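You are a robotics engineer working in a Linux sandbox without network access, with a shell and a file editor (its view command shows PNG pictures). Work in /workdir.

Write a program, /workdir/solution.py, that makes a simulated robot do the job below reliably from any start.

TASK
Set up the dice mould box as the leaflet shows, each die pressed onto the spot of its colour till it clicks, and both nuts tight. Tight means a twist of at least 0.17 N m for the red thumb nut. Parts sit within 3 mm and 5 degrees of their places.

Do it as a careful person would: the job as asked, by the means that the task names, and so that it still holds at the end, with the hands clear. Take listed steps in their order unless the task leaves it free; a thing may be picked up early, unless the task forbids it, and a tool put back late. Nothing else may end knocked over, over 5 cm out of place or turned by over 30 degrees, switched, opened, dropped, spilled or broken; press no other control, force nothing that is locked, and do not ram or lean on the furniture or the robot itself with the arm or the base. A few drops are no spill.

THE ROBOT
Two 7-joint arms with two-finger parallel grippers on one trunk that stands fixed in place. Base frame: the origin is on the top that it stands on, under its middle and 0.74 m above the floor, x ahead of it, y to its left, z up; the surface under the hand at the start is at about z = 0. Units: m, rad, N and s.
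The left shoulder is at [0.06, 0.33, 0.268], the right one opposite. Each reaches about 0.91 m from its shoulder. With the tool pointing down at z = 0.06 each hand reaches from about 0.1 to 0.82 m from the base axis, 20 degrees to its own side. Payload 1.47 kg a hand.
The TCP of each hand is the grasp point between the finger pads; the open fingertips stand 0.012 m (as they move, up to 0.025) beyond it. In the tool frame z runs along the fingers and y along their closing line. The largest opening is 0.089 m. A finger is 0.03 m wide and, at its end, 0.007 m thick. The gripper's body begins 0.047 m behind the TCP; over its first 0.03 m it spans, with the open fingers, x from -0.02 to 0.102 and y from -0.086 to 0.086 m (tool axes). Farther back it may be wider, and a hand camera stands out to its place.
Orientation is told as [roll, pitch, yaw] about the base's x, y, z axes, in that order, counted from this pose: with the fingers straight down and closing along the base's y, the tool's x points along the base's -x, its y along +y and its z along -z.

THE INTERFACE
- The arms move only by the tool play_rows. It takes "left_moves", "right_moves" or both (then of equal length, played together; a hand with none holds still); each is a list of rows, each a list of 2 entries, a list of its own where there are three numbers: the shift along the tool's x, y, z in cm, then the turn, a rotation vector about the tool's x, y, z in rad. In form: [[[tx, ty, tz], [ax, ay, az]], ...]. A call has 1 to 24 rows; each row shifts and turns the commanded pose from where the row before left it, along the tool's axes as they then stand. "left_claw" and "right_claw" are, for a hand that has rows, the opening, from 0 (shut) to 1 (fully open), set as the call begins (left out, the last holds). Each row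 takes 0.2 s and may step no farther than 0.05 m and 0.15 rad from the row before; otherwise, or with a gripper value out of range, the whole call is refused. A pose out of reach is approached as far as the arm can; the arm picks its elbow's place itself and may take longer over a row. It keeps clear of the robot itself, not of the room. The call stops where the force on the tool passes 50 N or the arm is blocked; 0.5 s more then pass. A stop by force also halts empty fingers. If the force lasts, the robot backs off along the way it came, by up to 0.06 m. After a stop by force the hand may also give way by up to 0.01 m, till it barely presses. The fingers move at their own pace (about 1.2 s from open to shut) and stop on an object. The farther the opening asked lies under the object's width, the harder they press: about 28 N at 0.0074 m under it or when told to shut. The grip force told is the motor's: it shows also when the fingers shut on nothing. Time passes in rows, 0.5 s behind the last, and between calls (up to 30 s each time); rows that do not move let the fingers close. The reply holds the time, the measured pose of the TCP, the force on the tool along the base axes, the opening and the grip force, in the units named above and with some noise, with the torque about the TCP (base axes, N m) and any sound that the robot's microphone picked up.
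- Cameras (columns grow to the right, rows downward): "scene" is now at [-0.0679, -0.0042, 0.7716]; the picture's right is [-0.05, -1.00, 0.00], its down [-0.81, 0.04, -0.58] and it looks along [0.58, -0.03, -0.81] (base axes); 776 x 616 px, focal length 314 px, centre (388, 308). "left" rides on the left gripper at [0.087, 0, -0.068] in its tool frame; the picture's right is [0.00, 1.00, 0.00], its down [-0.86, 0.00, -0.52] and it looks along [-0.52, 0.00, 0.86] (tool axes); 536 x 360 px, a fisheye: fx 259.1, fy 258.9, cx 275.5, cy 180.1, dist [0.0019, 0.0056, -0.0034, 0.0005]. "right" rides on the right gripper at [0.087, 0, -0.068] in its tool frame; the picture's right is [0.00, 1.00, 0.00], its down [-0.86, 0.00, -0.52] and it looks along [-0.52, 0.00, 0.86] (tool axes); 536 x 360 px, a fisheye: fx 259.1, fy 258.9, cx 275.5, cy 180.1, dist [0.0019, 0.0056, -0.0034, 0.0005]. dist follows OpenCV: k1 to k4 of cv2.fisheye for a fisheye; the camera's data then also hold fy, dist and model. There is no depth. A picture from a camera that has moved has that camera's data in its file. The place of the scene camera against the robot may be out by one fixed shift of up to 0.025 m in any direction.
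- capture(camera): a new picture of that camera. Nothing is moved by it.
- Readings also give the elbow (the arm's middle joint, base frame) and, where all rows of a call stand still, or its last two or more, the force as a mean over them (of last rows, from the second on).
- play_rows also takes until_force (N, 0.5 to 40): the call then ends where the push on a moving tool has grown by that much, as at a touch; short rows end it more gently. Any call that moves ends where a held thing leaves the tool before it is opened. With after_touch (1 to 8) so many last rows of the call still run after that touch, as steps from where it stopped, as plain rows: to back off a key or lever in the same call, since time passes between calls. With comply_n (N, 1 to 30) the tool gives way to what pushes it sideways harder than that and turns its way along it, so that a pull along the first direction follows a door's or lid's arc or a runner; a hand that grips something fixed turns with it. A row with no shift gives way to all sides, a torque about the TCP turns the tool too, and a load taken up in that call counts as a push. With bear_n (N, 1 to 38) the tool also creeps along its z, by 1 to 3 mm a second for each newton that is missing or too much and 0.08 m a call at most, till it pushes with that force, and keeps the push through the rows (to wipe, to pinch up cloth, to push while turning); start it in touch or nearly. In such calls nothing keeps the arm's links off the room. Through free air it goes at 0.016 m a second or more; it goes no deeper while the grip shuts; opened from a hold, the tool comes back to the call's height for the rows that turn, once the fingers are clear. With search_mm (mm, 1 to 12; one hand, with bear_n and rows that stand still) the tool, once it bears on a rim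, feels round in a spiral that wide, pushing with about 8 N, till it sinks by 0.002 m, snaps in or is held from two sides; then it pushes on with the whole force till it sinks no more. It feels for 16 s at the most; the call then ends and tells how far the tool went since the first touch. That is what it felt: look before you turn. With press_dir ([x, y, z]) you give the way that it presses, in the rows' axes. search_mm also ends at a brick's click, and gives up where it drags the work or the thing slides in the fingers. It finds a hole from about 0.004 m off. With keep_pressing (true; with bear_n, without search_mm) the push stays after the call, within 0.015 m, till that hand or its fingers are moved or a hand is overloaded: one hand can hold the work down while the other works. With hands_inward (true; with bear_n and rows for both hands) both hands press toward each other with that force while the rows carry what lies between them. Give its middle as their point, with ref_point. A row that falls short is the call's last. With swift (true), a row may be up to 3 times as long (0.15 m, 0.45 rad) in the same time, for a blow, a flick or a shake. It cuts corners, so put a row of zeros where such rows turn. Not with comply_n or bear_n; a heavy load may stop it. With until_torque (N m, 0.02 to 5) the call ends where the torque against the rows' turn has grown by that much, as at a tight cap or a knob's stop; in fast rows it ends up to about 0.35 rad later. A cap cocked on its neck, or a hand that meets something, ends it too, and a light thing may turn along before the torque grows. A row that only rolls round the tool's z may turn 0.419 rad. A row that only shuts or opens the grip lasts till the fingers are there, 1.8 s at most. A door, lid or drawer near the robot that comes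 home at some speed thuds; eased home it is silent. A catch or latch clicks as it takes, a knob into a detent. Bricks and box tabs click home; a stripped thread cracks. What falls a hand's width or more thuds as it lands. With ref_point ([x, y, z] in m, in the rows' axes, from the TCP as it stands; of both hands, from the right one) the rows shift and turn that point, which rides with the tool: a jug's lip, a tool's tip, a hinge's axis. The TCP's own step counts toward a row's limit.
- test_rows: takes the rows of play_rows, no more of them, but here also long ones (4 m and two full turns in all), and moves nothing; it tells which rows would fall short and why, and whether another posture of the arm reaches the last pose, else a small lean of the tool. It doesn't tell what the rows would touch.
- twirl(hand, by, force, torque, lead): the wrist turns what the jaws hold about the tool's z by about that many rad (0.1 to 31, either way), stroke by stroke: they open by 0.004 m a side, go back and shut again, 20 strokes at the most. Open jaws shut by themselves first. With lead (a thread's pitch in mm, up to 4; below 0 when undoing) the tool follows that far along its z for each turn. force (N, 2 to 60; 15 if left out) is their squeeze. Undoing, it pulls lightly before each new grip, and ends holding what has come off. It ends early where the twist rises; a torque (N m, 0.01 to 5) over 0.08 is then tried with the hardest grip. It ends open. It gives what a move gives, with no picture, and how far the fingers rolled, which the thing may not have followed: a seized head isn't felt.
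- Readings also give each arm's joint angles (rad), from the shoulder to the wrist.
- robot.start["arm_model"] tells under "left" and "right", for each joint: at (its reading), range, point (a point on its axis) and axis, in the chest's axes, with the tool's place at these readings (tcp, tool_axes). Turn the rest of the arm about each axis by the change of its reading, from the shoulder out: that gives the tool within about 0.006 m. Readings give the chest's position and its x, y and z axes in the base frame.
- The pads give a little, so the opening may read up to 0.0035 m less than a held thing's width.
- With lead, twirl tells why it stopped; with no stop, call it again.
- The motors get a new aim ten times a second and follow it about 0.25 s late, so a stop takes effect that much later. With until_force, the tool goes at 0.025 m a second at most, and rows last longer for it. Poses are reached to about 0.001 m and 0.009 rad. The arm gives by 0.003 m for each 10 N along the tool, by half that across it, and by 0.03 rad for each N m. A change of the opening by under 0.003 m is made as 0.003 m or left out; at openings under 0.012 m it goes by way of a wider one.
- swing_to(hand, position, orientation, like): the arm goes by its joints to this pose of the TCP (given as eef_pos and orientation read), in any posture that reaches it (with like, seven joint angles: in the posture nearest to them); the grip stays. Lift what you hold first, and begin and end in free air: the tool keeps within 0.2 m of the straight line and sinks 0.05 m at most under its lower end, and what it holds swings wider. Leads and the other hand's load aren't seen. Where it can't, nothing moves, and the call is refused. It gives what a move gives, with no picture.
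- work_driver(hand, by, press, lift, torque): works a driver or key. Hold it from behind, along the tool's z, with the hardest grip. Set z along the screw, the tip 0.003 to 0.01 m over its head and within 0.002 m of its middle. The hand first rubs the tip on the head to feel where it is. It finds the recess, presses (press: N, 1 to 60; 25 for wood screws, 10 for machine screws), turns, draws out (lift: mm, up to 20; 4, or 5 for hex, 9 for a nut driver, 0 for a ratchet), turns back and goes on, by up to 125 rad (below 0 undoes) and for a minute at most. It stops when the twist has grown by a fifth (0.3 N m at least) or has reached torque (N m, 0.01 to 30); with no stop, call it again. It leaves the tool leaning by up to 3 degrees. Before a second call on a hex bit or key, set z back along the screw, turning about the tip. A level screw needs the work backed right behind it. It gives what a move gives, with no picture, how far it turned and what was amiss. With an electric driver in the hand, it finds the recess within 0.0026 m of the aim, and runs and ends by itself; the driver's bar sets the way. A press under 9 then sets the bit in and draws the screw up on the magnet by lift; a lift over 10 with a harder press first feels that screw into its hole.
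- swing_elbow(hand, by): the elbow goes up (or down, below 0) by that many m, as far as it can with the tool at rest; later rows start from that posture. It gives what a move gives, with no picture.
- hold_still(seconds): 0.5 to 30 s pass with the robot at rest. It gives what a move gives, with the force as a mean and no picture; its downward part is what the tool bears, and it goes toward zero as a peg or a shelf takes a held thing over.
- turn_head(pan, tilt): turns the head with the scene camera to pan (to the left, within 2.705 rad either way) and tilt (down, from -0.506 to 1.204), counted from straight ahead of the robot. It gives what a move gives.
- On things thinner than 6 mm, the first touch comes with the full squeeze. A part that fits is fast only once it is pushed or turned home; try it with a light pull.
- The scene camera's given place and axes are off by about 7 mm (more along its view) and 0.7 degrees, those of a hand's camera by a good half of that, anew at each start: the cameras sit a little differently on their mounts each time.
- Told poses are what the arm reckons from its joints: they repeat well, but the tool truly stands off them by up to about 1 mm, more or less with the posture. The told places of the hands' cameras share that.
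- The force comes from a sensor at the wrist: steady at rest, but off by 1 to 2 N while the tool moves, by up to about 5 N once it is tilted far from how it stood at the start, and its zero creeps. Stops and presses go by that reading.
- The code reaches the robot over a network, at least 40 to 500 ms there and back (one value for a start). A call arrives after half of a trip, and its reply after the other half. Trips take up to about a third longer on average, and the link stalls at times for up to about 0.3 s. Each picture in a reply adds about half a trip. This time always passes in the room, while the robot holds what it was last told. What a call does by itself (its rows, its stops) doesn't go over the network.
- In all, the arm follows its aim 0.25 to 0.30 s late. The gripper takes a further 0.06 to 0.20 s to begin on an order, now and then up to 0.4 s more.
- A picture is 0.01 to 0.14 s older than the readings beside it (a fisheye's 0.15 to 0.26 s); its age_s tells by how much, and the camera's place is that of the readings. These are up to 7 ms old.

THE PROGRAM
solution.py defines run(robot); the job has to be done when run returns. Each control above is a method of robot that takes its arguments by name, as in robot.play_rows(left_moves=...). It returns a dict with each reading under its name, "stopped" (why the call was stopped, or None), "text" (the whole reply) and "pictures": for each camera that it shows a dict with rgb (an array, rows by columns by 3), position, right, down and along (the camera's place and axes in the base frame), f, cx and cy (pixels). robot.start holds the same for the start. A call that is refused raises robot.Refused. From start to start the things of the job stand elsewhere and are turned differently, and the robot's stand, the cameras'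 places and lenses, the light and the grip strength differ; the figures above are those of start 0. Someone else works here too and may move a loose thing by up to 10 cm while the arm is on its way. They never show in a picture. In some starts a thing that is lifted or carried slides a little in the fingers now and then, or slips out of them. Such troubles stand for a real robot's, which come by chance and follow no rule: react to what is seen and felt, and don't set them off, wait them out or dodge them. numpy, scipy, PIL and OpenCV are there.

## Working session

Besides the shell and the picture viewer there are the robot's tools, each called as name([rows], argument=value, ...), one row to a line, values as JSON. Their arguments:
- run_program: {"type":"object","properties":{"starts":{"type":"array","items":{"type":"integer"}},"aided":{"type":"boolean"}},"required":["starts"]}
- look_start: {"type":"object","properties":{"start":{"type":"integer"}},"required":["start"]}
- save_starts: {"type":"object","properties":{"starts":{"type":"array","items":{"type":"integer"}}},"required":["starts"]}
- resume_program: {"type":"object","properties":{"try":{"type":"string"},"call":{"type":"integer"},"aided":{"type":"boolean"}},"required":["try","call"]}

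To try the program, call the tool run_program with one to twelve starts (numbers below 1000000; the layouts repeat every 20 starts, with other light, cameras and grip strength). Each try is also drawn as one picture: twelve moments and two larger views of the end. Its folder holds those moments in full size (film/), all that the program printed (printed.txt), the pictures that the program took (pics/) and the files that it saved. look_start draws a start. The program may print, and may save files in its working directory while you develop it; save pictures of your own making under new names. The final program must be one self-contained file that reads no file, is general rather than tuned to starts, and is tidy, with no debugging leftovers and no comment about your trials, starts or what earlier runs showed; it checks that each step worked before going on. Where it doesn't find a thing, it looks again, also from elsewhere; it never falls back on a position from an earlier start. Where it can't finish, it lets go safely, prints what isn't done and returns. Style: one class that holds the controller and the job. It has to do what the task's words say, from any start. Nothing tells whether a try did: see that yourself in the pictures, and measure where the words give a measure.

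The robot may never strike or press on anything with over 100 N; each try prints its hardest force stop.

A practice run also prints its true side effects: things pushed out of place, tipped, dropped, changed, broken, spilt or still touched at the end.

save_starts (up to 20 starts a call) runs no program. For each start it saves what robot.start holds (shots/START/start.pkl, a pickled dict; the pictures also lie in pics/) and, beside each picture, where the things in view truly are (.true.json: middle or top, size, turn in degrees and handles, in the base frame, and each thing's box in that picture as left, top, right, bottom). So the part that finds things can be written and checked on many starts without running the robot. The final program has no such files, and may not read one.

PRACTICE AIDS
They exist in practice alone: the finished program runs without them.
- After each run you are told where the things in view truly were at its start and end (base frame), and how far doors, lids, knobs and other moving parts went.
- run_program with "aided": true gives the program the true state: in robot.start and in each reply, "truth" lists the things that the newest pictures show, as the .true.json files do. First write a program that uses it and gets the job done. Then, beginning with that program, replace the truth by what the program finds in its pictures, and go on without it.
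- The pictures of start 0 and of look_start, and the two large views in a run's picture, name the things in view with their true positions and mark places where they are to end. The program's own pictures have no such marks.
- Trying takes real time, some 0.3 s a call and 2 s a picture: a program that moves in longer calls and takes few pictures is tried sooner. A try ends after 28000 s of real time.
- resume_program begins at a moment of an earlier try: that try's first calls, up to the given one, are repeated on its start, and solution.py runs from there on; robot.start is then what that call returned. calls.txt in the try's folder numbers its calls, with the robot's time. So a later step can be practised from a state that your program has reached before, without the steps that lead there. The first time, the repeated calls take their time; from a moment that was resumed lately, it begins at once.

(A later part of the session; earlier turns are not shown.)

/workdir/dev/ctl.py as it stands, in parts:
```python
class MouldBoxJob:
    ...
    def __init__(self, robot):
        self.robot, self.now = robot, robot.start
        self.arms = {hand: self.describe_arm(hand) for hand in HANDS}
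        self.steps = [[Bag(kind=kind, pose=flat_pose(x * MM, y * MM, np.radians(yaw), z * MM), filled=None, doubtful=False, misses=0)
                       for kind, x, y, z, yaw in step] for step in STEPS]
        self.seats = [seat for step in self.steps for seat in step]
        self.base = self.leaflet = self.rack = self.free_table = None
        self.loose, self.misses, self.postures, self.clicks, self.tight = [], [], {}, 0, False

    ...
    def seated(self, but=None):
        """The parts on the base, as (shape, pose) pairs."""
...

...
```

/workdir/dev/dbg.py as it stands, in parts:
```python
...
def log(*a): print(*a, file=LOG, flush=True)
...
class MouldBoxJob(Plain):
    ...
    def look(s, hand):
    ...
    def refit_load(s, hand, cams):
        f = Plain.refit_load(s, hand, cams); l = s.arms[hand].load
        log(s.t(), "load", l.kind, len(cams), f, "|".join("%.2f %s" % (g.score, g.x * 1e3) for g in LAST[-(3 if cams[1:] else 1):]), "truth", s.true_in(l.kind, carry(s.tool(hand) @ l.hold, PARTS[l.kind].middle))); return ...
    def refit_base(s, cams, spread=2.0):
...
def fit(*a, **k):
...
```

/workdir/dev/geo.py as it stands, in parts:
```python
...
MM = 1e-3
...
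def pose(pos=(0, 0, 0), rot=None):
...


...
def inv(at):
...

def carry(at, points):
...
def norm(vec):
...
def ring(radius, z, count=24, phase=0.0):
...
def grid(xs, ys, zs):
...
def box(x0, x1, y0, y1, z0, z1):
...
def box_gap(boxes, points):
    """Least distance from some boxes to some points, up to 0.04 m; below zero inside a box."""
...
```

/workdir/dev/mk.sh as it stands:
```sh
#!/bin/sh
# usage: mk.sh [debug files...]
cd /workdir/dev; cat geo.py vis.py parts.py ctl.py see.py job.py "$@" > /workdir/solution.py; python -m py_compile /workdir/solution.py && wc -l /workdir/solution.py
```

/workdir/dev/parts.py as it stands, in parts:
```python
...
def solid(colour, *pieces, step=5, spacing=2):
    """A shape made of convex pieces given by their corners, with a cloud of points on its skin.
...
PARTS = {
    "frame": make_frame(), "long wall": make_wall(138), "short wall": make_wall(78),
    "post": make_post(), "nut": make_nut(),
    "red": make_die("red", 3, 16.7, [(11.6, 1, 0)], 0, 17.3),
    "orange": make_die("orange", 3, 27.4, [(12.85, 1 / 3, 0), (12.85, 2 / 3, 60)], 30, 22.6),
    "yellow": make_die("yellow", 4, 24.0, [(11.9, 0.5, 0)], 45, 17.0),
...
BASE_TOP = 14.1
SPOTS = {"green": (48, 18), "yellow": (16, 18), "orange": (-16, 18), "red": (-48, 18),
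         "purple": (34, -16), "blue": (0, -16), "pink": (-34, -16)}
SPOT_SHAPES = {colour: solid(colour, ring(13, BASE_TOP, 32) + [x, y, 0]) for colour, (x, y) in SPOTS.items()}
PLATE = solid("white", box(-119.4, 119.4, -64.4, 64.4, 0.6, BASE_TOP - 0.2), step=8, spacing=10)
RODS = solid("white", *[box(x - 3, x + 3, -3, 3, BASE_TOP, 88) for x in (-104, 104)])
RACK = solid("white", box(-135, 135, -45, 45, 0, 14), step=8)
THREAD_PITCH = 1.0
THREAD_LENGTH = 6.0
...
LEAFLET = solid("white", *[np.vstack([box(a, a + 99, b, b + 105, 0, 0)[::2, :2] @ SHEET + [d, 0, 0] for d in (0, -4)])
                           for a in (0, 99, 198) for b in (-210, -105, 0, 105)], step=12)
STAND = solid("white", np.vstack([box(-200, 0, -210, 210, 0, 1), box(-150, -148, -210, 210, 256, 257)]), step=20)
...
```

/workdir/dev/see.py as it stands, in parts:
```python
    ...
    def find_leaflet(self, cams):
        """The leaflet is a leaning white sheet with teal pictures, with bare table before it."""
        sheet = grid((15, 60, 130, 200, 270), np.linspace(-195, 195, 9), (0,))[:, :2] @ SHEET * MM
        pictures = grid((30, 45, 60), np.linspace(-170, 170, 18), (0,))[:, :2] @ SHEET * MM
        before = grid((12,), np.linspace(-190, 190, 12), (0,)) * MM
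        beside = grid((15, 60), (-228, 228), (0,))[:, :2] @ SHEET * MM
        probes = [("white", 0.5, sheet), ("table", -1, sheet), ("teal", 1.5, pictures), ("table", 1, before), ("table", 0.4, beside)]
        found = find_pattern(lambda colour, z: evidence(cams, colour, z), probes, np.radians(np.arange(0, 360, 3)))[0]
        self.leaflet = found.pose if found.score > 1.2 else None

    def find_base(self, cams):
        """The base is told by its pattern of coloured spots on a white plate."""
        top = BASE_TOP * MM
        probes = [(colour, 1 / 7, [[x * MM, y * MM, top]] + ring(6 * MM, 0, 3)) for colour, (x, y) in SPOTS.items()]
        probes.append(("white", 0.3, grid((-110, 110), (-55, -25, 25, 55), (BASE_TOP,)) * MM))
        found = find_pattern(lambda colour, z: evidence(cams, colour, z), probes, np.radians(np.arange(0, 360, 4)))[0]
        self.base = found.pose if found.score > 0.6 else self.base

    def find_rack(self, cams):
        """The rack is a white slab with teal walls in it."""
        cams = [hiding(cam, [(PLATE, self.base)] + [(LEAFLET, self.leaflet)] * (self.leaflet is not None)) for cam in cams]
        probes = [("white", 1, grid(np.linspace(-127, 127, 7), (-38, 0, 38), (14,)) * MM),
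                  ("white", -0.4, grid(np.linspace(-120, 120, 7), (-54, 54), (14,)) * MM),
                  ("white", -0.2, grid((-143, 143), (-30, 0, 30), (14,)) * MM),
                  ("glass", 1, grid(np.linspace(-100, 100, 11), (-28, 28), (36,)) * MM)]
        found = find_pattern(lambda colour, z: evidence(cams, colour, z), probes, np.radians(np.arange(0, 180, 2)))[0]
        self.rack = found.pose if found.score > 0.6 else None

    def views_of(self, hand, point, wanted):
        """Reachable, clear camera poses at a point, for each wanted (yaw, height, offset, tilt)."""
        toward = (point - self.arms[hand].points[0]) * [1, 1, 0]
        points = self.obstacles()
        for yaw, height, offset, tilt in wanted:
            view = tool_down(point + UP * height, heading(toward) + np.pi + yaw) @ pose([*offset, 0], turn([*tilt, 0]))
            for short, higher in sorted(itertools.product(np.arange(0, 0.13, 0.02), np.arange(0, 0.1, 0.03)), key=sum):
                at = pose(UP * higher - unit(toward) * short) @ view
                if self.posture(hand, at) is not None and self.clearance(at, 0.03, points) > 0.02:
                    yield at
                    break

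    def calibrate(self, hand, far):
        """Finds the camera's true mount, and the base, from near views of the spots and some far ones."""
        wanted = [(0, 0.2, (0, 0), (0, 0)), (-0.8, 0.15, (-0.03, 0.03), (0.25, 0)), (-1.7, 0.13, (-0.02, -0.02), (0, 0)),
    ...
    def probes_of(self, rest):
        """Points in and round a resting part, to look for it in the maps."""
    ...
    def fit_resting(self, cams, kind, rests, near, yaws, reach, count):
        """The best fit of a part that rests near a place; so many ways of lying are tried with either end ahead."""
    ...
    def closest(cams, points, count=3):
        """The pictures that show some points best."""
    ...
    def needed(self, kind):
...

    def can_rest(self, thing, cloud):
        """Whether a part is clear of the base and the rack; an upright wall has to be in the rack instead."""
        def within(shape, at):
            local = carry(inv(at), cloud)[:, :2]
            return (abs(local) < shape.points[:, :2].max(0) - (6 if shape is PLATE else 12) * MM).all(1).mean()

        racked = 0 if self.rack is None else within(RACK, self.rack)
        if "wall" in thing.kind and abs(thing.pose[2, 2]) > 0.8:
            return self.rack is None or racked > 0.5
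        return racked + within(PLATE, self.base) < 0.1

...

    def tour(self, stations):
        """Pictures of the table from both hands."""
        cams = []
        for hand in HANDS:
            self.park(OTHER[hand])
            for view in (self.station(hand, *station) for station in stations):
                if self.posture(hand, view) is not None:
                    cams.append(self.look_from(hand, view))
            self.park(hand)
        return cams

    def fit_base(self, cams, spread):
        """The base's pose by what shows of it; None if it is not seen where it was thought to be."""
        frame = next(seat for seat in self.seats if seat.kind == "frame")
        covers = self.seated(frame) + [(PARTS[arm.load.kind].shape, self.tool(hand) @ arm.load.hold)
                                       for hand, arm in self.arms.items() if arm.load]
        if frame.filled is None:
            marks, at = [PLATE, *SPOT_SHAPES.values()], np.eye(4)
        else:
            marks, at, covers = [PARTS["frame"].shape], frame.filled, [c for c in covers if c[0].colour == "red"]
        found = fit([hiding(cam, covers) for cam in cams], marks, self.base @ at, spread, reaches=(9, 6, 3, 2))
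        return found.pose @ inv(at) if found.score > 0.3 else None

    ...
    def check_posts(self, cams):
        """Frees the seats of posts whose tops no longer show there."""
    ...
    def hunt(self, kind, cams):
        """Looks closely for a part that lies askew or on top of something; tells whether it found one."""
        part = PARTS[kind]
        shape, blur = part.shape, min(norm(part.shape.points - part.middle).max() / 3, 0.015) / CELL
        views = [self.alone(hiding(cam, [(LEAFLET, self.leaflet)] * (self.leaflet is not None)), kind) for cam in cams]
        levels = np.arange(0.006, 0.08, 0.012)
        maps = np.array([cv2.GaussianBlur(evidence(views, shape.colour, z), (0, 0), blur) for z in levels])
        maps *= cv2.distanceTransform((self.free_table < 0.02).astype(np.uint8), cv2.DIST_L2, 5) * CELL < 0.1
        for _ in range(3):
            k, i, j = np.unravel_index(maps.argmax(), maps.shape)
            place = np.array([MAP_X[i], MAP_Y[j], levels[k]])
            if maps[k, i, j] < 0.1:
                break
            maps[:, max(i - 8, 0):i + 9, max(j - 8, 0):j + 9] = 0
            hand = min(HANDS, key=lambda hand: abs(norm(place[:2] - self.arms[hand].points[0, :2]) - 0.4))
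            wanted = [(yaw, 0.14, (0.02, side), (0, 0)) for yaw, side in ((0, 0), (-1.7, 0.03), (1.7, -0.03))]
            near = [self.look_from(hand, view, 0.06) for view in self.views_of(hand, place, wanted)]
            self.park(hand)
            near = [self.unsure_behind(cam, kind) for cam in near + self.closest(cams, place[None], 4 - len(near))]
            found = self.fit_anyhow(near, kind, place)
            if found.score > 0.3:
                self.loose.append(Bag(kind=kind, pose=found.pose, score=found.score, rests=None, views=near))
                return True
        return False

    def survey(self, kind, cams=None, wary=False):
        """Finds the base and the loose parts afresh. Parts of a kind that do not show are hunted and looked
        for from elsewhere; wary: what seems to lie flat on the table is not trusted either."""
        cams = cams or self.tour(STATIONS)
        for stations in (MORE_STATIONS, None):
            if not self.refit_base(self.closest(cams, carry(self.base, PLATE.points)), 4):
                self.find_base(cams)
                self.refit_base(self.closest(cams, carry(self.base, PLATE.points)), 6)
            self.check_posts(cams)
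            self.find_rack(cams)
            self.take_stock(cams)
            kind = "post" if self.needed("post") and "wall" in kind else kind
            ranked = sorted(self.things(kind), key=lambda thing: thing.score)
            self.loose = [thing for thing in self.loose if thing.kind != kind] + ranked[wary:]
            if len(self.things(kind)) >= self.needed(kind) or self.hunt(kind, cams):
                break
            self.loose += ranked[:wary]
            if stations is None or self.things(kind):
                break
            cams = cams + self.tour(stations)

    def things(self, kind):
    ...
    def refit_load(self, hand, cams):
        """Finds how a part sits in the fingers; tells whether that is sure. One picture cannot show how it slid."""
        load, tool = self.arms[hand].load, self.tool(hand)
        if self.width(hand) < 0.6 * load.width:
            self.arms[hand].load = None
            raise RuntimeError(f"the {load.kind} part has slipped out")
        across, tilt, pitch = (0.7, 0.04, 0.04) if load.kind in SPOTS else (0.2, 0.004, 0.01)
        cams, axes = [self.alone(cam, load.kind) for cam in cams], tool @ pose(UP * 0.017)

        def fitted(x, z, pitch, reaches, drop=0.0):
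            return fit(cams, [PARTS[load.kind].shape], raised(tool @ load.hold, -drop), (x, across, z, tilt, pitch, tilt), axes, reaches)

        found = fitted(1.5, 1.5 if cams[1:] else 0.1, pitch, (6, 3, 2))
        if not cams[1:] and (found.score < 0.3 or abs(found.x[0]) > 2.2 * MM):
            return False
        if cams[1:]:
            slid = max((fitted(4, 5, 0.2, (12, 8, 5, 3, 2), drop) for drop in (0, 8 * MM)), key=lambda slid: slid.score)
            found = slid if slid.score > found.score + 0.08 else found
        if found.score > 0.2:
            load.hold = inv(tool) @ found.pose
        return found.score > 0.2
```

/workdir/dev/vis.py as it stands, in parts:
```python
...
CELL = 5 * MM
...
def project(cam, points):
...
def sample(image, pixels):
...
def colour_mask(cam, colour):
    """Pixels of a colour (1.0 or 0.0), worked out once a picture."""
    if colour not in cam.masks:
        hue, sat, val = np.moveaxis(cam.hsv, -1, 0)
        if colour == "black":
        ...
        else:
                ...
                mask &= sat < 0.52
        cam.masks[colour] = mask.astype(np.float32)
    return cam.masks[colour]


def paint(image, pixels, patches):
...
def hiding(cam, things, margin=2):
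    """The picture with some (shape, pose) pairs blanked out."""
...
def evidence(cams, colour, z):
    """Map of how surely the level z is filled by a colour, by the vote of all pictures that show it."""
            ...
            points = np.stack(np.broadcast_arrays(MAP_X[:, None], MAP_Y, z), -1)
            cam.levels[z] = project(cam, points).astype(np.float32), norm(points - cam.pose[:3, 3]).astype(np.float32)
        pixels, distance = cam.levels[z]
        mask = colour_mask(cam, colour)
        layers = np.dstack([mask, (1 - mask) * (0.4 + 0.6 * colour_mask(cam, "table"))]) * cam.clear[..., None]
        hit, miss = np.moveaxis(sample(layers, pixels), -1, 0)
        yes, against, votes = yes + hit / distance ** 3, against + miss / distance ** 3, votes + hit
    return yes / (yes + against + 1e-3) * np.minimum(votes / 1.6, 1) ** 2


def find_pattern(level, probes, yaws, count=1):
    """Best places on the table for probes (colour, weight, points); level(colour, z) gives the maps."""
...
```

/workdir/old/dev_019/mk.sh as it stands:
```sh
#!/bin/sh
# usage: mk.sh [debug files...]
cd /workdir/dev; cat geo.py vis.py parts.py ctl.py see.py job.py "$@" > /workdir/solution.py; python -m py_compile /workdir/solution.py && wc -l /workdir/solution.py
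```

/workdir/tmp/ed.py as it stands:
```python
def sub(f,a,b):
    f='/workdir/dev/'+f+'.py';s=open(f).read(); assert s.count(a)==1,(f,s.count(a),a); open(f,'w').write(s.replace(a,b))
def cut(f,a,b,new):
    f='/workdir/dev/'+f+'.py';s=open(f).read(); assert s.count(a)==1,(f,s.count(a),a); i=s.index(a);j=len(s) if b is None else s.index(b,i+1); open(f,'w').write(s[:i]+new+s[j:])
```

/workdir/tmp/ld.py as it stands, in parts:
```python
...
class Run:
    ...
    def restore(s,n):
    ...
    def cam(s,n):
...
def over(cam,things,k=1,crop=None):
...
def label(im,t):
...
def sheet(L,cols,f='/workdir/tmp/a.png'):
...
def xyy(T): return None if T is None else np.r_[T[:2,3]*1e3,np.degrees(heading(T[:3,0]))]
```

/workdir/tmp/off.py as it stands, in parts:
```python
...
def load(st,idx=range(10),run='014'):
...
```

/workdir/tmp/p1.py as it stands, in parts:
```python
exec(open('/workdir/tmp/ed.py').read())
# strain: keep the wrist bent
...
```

```bash
cd /workdir && cat > tmp/p2.py <<'E'
exec(open('/workdir/tmp/ed.py').read())
sub('vis','''        cam.masks[colour] = mask.astype(np.float32)
    return cam.masks[colour]
''','''        cam.masks[colour] = mask
    return cam.masks[colour].astype(np.float32)
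''')
sub('vis','''            cam.levels[z] = project(cam, points).astype(np.float32), norm(points - cam.pose[:3, 3]).astype(np.float32)
        pixels, distance = cam.levels[z]
''','''            cam.levels[z] = np.round(project(cam, points)).astype(np.int16), norm(points - cam.pose[:3, 3]).astype(np.float16)
        pixels, distance = cam.levels[z][0], cam.levels[z][1].astype(np.float32)
''')
sub('vis','''        hit, miss = np.moveaxis(sample(layers, pixels), -1, 0)
''','''        hit, miss = np.moveaxis(cv2.remap(layers, pixels, None, cv2.INTER_NEAREST), -1, 0)
''')
sub('parts','''RACK = solid("white", box(-135, 135, -45, 45, 0, 14), step=8)
''','''RACK = solid("white", box(-135, 135, -45, 45, 0, 14), step=8, spacing=6)
SLOTS = {kind: [pose([x * MM, y * MM, 0]) for y in (28, -28)] for kind, x in (("long wall", -50), ("short wall", 85))}
''')
sub('parts','''for a in (0, 99, 198) for b in (-210, -105, 0, 105)], step=12)''','''for a in (0, 99, 198) for b in (-210, -105, 0, 105)], step=12, spacing=10)''')
sub('ctl','''self.base = self.leaflet = self.rack = self.free_table = None''','''self.base = self.leaflet = self.rack = self.table = self.free_table = None''')
cut('see','''    def find_base(self, cams):''','''    def views_of(''','''    def find_base(self, cams):
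        """The base is told by its pattern of colours, of the spots or of the dice on them, on a white plate."""
        probes = [(seat.kind, 1 / 7, seat.pose[:3, 3] + ring(6 * MM, 0 if seat.filled is None else 26 * MM, 3))
                  for seat in self.seats if seat.kind in SPOTS]
        probes.append(("white", 0.3, grid((-110, 110), (-55, -25, 25, 55), (BASE_TOP,)) * MM))
        found = find_pattern(lambda colour, z: evidence(cams, colour, z), probes, np.radians(np.arange(0, 360, 4)))[0]
        self.base = found.pose if found.score > 0.6 else self.base

    def find_table(self, cams):
        """Maps how far the table reaches and how much bare room there is at each place on it."""
        cams = [hiding(cam, [(LEAFLET, self.leaflet)] * (self.leaflet is not None)) for cam in cams]
        bare = np.min([evidence(cams, "table", z) for z in (0.0, 0.012)], 0) > 0.7
        self.free_table = cv2.distanceTransform(np.pad(bare[1:-1, 1:-1], 1).astype(np.uint8), cv2.DIST_L2, 5) * CELL
        places = np.argwhere(self.free_table > 0.015)[:, ::-1]
        self.table = cv2.dilate(paint(np.zeros(bare.shape, np.float32), places, [slice(None)] * (len(places) > 0)), np.ones((9, 9)))

    def find_rack(self, cams):
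        """The rack is a white slab with the walls that are still needed in its slots."""
        cams = [hiding(cam, [(PLATE, self.base)] + [(LEAFLET, self.leaflet)] * (self.leaflet is not None)) for cam in cams]
        probes = [("white", 1, grid(np.linspace(-127, 127, 7), (-38, 0, 38), (14,)) * MM),
                  ("white", -0.4, grid(np.linspace(-120, 120, 7), (-54, 54), (14,)) * MM),
                  ("white", -0.2, grid((-143, 143), (-30, 0, 30), (14,)) * MM),
                  ("glass", -0.5, grid((28, 37), (-28, 28), (24, 42)) * MM)]
        for kind, slots in SLOTS.items():
            along = grid(np.linspace(-0.9, 0.9, 9) * PARTS[kind].shape.points[:, 0].max(), (0,), (24 * MM, 42 * MM))
            probes.append(("glass", 0.5 if self.needed(kind) else -0.3, np.vstack([carry(slot, along) for slot in slots])))
        found = find_pattern(lambda colour, z: evidence(cams, colour, z) * self.table, probes, np.radians(np.arange(0, 360, 2)))[0]
        if found.score > 0.6:
            near = self.closest(cams, carry(found.pose, RACK.points))
            self.rack = fit(near, [RACK], found.pose, (4, 4, 0, 0, 0, 0.03), reaches=(9, 6, 3, 2)).pose

''')
sub('see','''        self.leaflet = found.pose if found.score > 1.2 else None
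''','''        if found.score > 1.2:
            self.leaflet = fit(cams, [LEAFLET], found.pose, (6, 6, 0, 0, 0, 0.03), reaches=(12, 9, 6, 3)).pose
''')
cut('see','''    def can_rest(self''','''    def tour(self''','''    def candidates(self, kind, rests, level):
        """Places where a part may rest in a certain way. Upright walls stand in the rack; all else is clear of it."""
        if kind in SLOTS and rests is PARTS[kind].rests[0]:
            return [Bag(score=0.6, pose=self.rack @ slot) for slot in SLOTS[kind] if self.rack is not None]
        slabs = [(inv(at), shape.points[:, :2].max(0) - 6 * MM) for shape, at in ((PLATE, self.base), (RACK, self.rack)) if at is not None]
        peaks = find_pattern(level, self.probes_of(rests[0]), rests[0].yaws, self.needed(kind) + 2)
        return [peak for peak in peaks if peak.score > 0.15 and all(
            (abs(carry(into @ peak.pose @ rests[0].pose, PARTS[kind].shape.cloud)[:, :2]) < half).all(1).mean() < 0.15 for into, half in slabs)]

    def take_stock(self, cams):
        """Finds the loose parts in some pictures."""
        fixed = [(LEAFLET, self.leaflet)] * (self.leaflet is not None)
        fixed += self.seated() + [(shape, self.base) for shape in SPOT_SHAPES.values()]
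        views, self.loose = [hiding(cam, fixed, 3) for cam in cams], []
        for kind, part in PARTS.items():
            maps, found, mine = {}, [], []

            def level(colour, z):
                return maps[z] if z in maps else maps.setdefault(z, evidence(views, colour, z) * self.table)

            for rests in part.rests if self.needed(kind) else ():
                for peak in self.candidates(kind, rests, level):
                    near = self.closest(views, carry(peak.pose @ rests[0].pose, rests[0].look.points))
                    thing = self.fit_resting(near, kind, rests, peak.pose, (0, np.pi)[:1 + (len(rests) > 1)], 2, 3)
                    found.append(Bag(**vars(thing), peak=peak.score))
            for thing in sorted(found, key=lambda t: -t.score - 0.5 * t.peak):
                cloud = carry(thing.pose, part.shape.cloud)
                bounds = np.c_[part.shape.points.min(0), part.shape.points.max(0)].reshape(1, 6)
                wanted = len(mine) < self.needed(kind) + (thing.score > 0.4 and kind not in SLOTS)
                if wanted and all(box_gap(bounds, carry(inv(t.pose), cloud)) > 0 for t in mine):
                    mine.append(thing)
            self.loose += mine
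            views = [hiding(cam, [(part.shape, t.pose) for t in mine if t.score > 0.3], 1) for cam in views]

''')
sub('see','''            marks, at = [PLATE, *SPOT_SHAPES.values()], np.eye(4)
''','''            marks, at = [PLATE] + [spot for colour, spot in SPOT_SHAPES.items() if self.needed(colour)], np.eye(4)
''')
sub('see','''            self.check_posts(cams)
            self.find_rack(cams)
''','''            self.check_posts(cams)
            self.find_table(cams)
            self.find_rack(cams)
''')
sub('see','''        maps *= cv2.distanceTransform((self.free_table < 0.02).astype(np.uint8), cv2.DIST_L2, 5) * CELL < 0.1
''','''        maps *= self.table
''')
sub('see','''        found = fitted(1.5, 1.5 if cams[1:] else 0.1, pitch, (6, 3, 2))
        if not cams[1:] and (found.score < 0.3 or abs(found.x[0]) > 2.2 * MM):
            return False
        if cams[1:]:
''','''        depth_shows = cams[1:] or load.kind == "frame"
        found = fitted(1.5, 1.5 if depth_shows else 0.1, pitch, (6, 3, 2))
        if not depth_shows and (found.score < 0.3 or abs(found.x[0]) > 2.2 * MM):
            return False
        if depth_shows:
''')
sub('see','''One picture cannot show how it slid."""''','''One picture cannot show how a small part slid."""''')
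sub('dbg','''LAST[-(3 if cams[1:] else 1):]''','''LAST[-(3 if cams[1:] or l.kind == "frame" else 1):]''')
E
python tmp/p2.py && sh dev/mk.sh dbg.py && cat > tmp/z7.py <<'E'
# stock benchmark: every recorded survey
exec(open('/workdir/tmp/ld.py').read())
for name in sys.argv[1:]:
    r=Run(name);last=0;seq=[];done=0
    lines=[l.split() for l in open(f'/workdir/runs/{name}/log.txt')]
    tours=[];cur=list(range(1,23))
    tours.append(cur)
    for i,w in enumerate(lines):
        if len(w)>2 and w[2]=='survey' and int(w[0])>90:
            ns=[]
            for v in lines[i+1:]:
                if len(v)>3 and v[2]=='pic': ns.append(int(v[3]))
                if len(v)>2 and v[2]=='base': break
            tours.append(ns)
    for k,ns in enumerate(tours[:1]+tours[1:][:8][-3:]):
        if not ns or ns[-1]+(k==0) not in r.V: continue
        j=r.restore(23 if k==0 else ns[0]);t0=time.process_time()
        if k==0:
            for s in j.seats: s.filled=None
        cams=[r.cam(n) for n in ns]
        if k==0:
            old=j.leaflet;j.find_leaflet(cams);print(name,'leaflet',xyy(old),'->',xyy(j.leaflet))
        b=j.base;ok=j.refit_base(j.closest(cams,carry(j.base,PLATE.points)),4);fine=j.base;j.base=None;j.find_base(cams);coarse=j.base;j.base=fine
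        j.rack=None;j.find_table(cams);j.find_rack(cams);j.take_stock(cams)
        T={}
        for n in ns:
            for t in r.V[n][5] or (): T[t['name'],tuple(t['centre'])]=t
        out=[]
        for t in j.loose:
            p=carry(t.pose,PARTS[t.kind].middle);c=[norm(np.array(x['centre'])-p)*1e3 for x in T.values() if all(w in x['name'] for w in t.kind.split()) and not(t.kind=='red' and 'nut' in x['name'])]
            e=min(c) if c else -1
            if e>4 or t.score<.35 or 'wall' in t.kind: out.append('%s %.2f e%.0f'%(t.kind,t.score,e))
        miss=[k_ for k_ in PARTS if len(j.things(k_))!=j.needed(k_)]
        print('  ',ns[0],'base',ok,xyy(j.base)-xyy(b),'coarse',None if coarse is None else xyy(coarse)-xyy(b),'rack',xyy(j.rack),'|',', '.join(out),'| count off:',miss,'cpu %.0f'%(time.process_time()-t0))
E
export OMP_NUM_THREADS=1 OPENBLAS_NUM_THREADS=1; ls -d runs/01[89]*; (timeout 550 python tmp/z7.py 019_start0 019_start11 019_start18 018_start3 > tmp/o1.txt 2>&1 & timeout 550 python tmp/z7.py 019_start14 018_start0 018_start11 018_start14 018_start5 > tmp/o2.txt 2>&1; wait); cat tmp/o1.txt tmp/o2.txt | sed 's/  */ /g'
```

```text
1781 /workdir/solution.py
runs/018_start0
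runs/018_start11
runs/018_start14
runs/018_start18
runs/018_start3
runs/018_start5
runs/019_start0
runs/019_start11
runs/019_start14
runs/019_start18
019_start0 leaflet [290. 10. -3.] -> [291.3 14.6 -2.6]
 1 base True [ 0. -0. -0.] coarse [-0.2 -0.2 -2.2] rack [461.2 325.1 88.8] | long wall 0.86 e1, long wall 0.78 e1, short wall 0.88 e2, short wall 0.81 e1 | count off: [] cpu 9
 65 base True [ 0.1 -0.1 0.1] coarse [1.2 0.1 1.9] rack [460.6 325.3 88.5] | long wall 0.77 e1, short wall 0.88 e2, short wall 0.82 e1 | count off: [] cpu 2
 90 base True [-2.8 1.4 -0.7] coarse [-3.9 -0.3 1.8] rack [459. 325.2 88.9] | | count off: [] cpu 2
019_start11 leaflet [295. -30. 0.] -> [293.8 -18.2 1.8]
 1 base True [-0. 0. -0.] coarse [-3. -0.6 -1. ] rack [480.6 201.1 90. ] | long wall 0.93 e2, long wall 0.70 e2, short wall 0.87 e1, short wall 0.81 e1 | count off: [] cpu 9
 82 base True [-0.1 0.1 -0. ] coarse [ 1.8 -0.9 2.9] rack [481. 200.9 90. ] | long wall 0.93 e1, long wall 0.80 e2, short wall 0.88 e1, short wall 0.82 e1 | count off: [] cpu 3
 94 base True [ 0.1 -0.1 0.1] coarse [ 1.9 -0.9 -1. ] rack [480.9 200.9 90. ] | long wall 0.93 e2, long wall 0.78 e2, short wall 0.88 e1, short wall 0.81 e1 | count off: [] cpu 3
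 130 base True [ 0.4 -0.2 0.2] coarse [ 2.7 -1.3 -1. ] rack [480.6 201.1 90. ] | short wall 0.83 e1, short wall 0.76 e2 | count off: [] cpu 2
019_start18 leaflet [330. 460. -42.] -> [332.4 472. -42.2]
 1 base True [-0. -0. -0.] coarse [ 0.7 -0.4 -1.4] rack [657.3 462.5 38.5] | long wall 0.91 e1, long wall 0.73 e1, short wall 0.83 e1, short wall 0.75 e3, post 0.42 e28 | count off: [] cpu 9
019_start14 leaflet [300. 30. -6.] -> [298.7 39.5 -3.3]
 1 base True [ 0. 0. -0.] coarse [ 0. -2.5 4.5] rack [480.5 401.6 89.9] | long wall 0.59 e2, long wall 0.52 e1, short wall 0.75 e2, short wall 0.48 e1, post 0.32 e4 | count off: [] cpu 9
 150 base True [-0.2 0. 0. ] coarse [-1. 3.1 -0.5] rack [479.6 401.3 90. ] | short wall 0.69 e118 | count off: [] cpu 2
 169 base True [ 0.4 -0.5 -0.2] coarse [-0.3 2.7 -0.8] rack [479.8 401.3 90.1] | short wall 0.68 e227 | count off: [] cpu 2
 179 base True [ 0.1 -0.1 -0.1] coarse [-0.6 3.3 -0.6] rack [479.7 401.2 90.1] | short wall 0.66 e227 | count off: [] cpu 2
018_start0 leaflet [290. 20. -3.] -> [291.6 14.8 -2.6]
 1 base True [-0. 0. -0.] coarse [-0.2 -0.3 -2.2] rack [461.2 325.2 88.8] | long wall 0.82 e1, long wall 0.76 e1, short wall 0.89 e2, short wall 0.80 e2 | count off: [] cpu 9
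 100 base True [-0. -0.1 -0. ] coarse [1.8 1.2 2.1] rack [460.9 325.3 88.7] | long wall 0.78 e1, long wall 0.79 e1, short wall 0.90 e2, short wall 0.82 e2 | count off: [] cpu 2
 113 base True [-0. -0.4 0. ] coarse [1.7 1. 2.2] rack [460.8 325.1 88.6] | long wall 0.76 e1, long wall 0.01 e314, short wall 0.88 e2, short wall 0.78 e2 | count off: ['long wall'] cpu 2
 127 base True [ 0.1 -0.3 0.1] coarse [1.8 1.1 2.2] rack [460.3 325.3 88.8] | long wall 0.77 e1, long wall 0.47 e545, short wall 0.81 e2, short wall 0.00 e57 | count off: ['short wall'] cpu 2
018_start11 leaflet [295. -25. 0.] -> [294. -19. 1.9]
 1 base True [ 0. -0. 0.] coarse [-3. -0.4 -1. ] rack [480.5 201. 90. ] | long wall 0.95 e1, long wall 0.72 e1, short wall 0.87 e1, short wall 0.81 e1 | count off: [] cpu 9
 27 base True [0.4 0.4 0. ] coarse [-3. -0.4 -1. ] rack [480.7 201.1 90. ] | long wall 0.92 e1, long wall 0.81 e2, short wall 0.87 e1, short wall 0.78 e1 | count off: [] cpu 5
018_start14 leaflet [300. 30. -6.] -> [298.8 39.8 -3.2]
 1 base True [-0. 0. 0.] coarse [0.1 2.5 4.5] rack [480.1 402.1 90. ] | long wall 0.56 e2, long wall 0.52 e1, short wall 0.74 e1, short wall 0.46 e2, post 0.31 e1 | count off: [] cpu 9
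 46 base True [ 0.2 0.2 -0. ] coarse [0.1 2.4 0.6] rack [480.9 401.4 90. ] | long wall 0.90 e2, long wall 0.53 e2, short wall 0.77 e1, short wall 0.51 e1, post 0.33 e3, post 0.29 e2 | count off: ['orange'] cpu 4
 57 base True [ 0. 0.2 -0. ] coarse [-0. 2.3 0.6] rack [480.7 401.3 90. ] | long wall 0.88 e2, long wall 0.50 e3, short wall 0.74 e1, short wall 0.49 e2, post 0.32 e3, post 0.24 e2 | count off: ['orange'] cpu 4
 68 base True [ 0.1 -0.1 0.1] coarse [-0.1 2.1 0.7] rack [480.7 401.6 90. ] | long wall 0.88 e2, long wall 0.50 e3, short wall 0.76 e1, short wall 0.47 e2, post 0.32 e3, post 0.25 e2 | count off: ['orange'] cpu 4
```

```bash
cd /workdir && cat > tmp/z8.py <<'E'
exec(open('/workdir/tmp/ld.py').read())
r=Run('019_start11');L=[]
j=r.restore(23);cams=[r.cam(n) for n in range(1,23)];j.find_leaflet(cams);lf=j.leaflet
f=fit(cams,[LEAFLET],lf,(6,6,0,0,0,.03));print(f.score,[(c.n,len(p.place),p.visible) for c,p in zip(cams,f.pairs) if p.visible])
for n in (3,4,9):
    L.append(label(over(cams[n-1],[(LEAFLET,lf)]),str(n)))
for n in (56,67):
    j=r.restore(n);c=r.cam(n);L.append(label(over(c,[(LEAFLET,lf)]),str(n)))
r=Run('019_start18');j=r.restore(23);cams=[r.cam(n) for n in range(1,23)]
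for s in j.seats: s.filled=None
j.find_table(cams);j.find_rack(cams);j.take_stock(cams);P=j.things('post');print([(carry(t.pose,PARTS['post'].middle)*1e3,t.score,t.pose[2,2]) for t in P])
near=j.closest(cams,np.array([[.78,.39,.03]]),2)
L.append(np.hstack([label(over(c,[(PARTS['post'].shape,t.pose) for t in P],3,([.78,.39,.03],44)),str(c.n)) for c in near]))
sheet(L,2)
E
export OMP_NUM_THREADS=1 OPENBLAS_NUM_THREADS=1; timeout 500 python tmp/z8.py
```

```text
0.2448049994816342 [(1, 2, 2), (2, 33, 36), (3, 27, 30), (4, 32, 63), (5, 18, 20), (6, 6, 6), (7, 26, 32), (8, 26, 32), (9, 23, 67), (10, 15, 23), (11, 24, 24), (12, 19, 20), (14, 14, 14), (15, 14, 14), (16, 23, 25), (17, 23, 29), (18, 6, 6), (19, 19, 22), (20, 4, 8), (21, 22, 22), (22, 3, 3)]
[(array([331.4, -17.3,  28.3]), np.float64(0.7062074663106039), np.float64(1.0)), (array([806.7, 389. ,  28.2]), np.float64(0.707126584582365), np.float64(1.0)), (array([581.2, 599.6,  28.4]), np.float64(0.412950185016267), np.float64(1.0)), (array([772.5, 409.8,   9.9]), np.float64(0.4194496499791452), np.float64(-1.0342306761115451e-11))]
```

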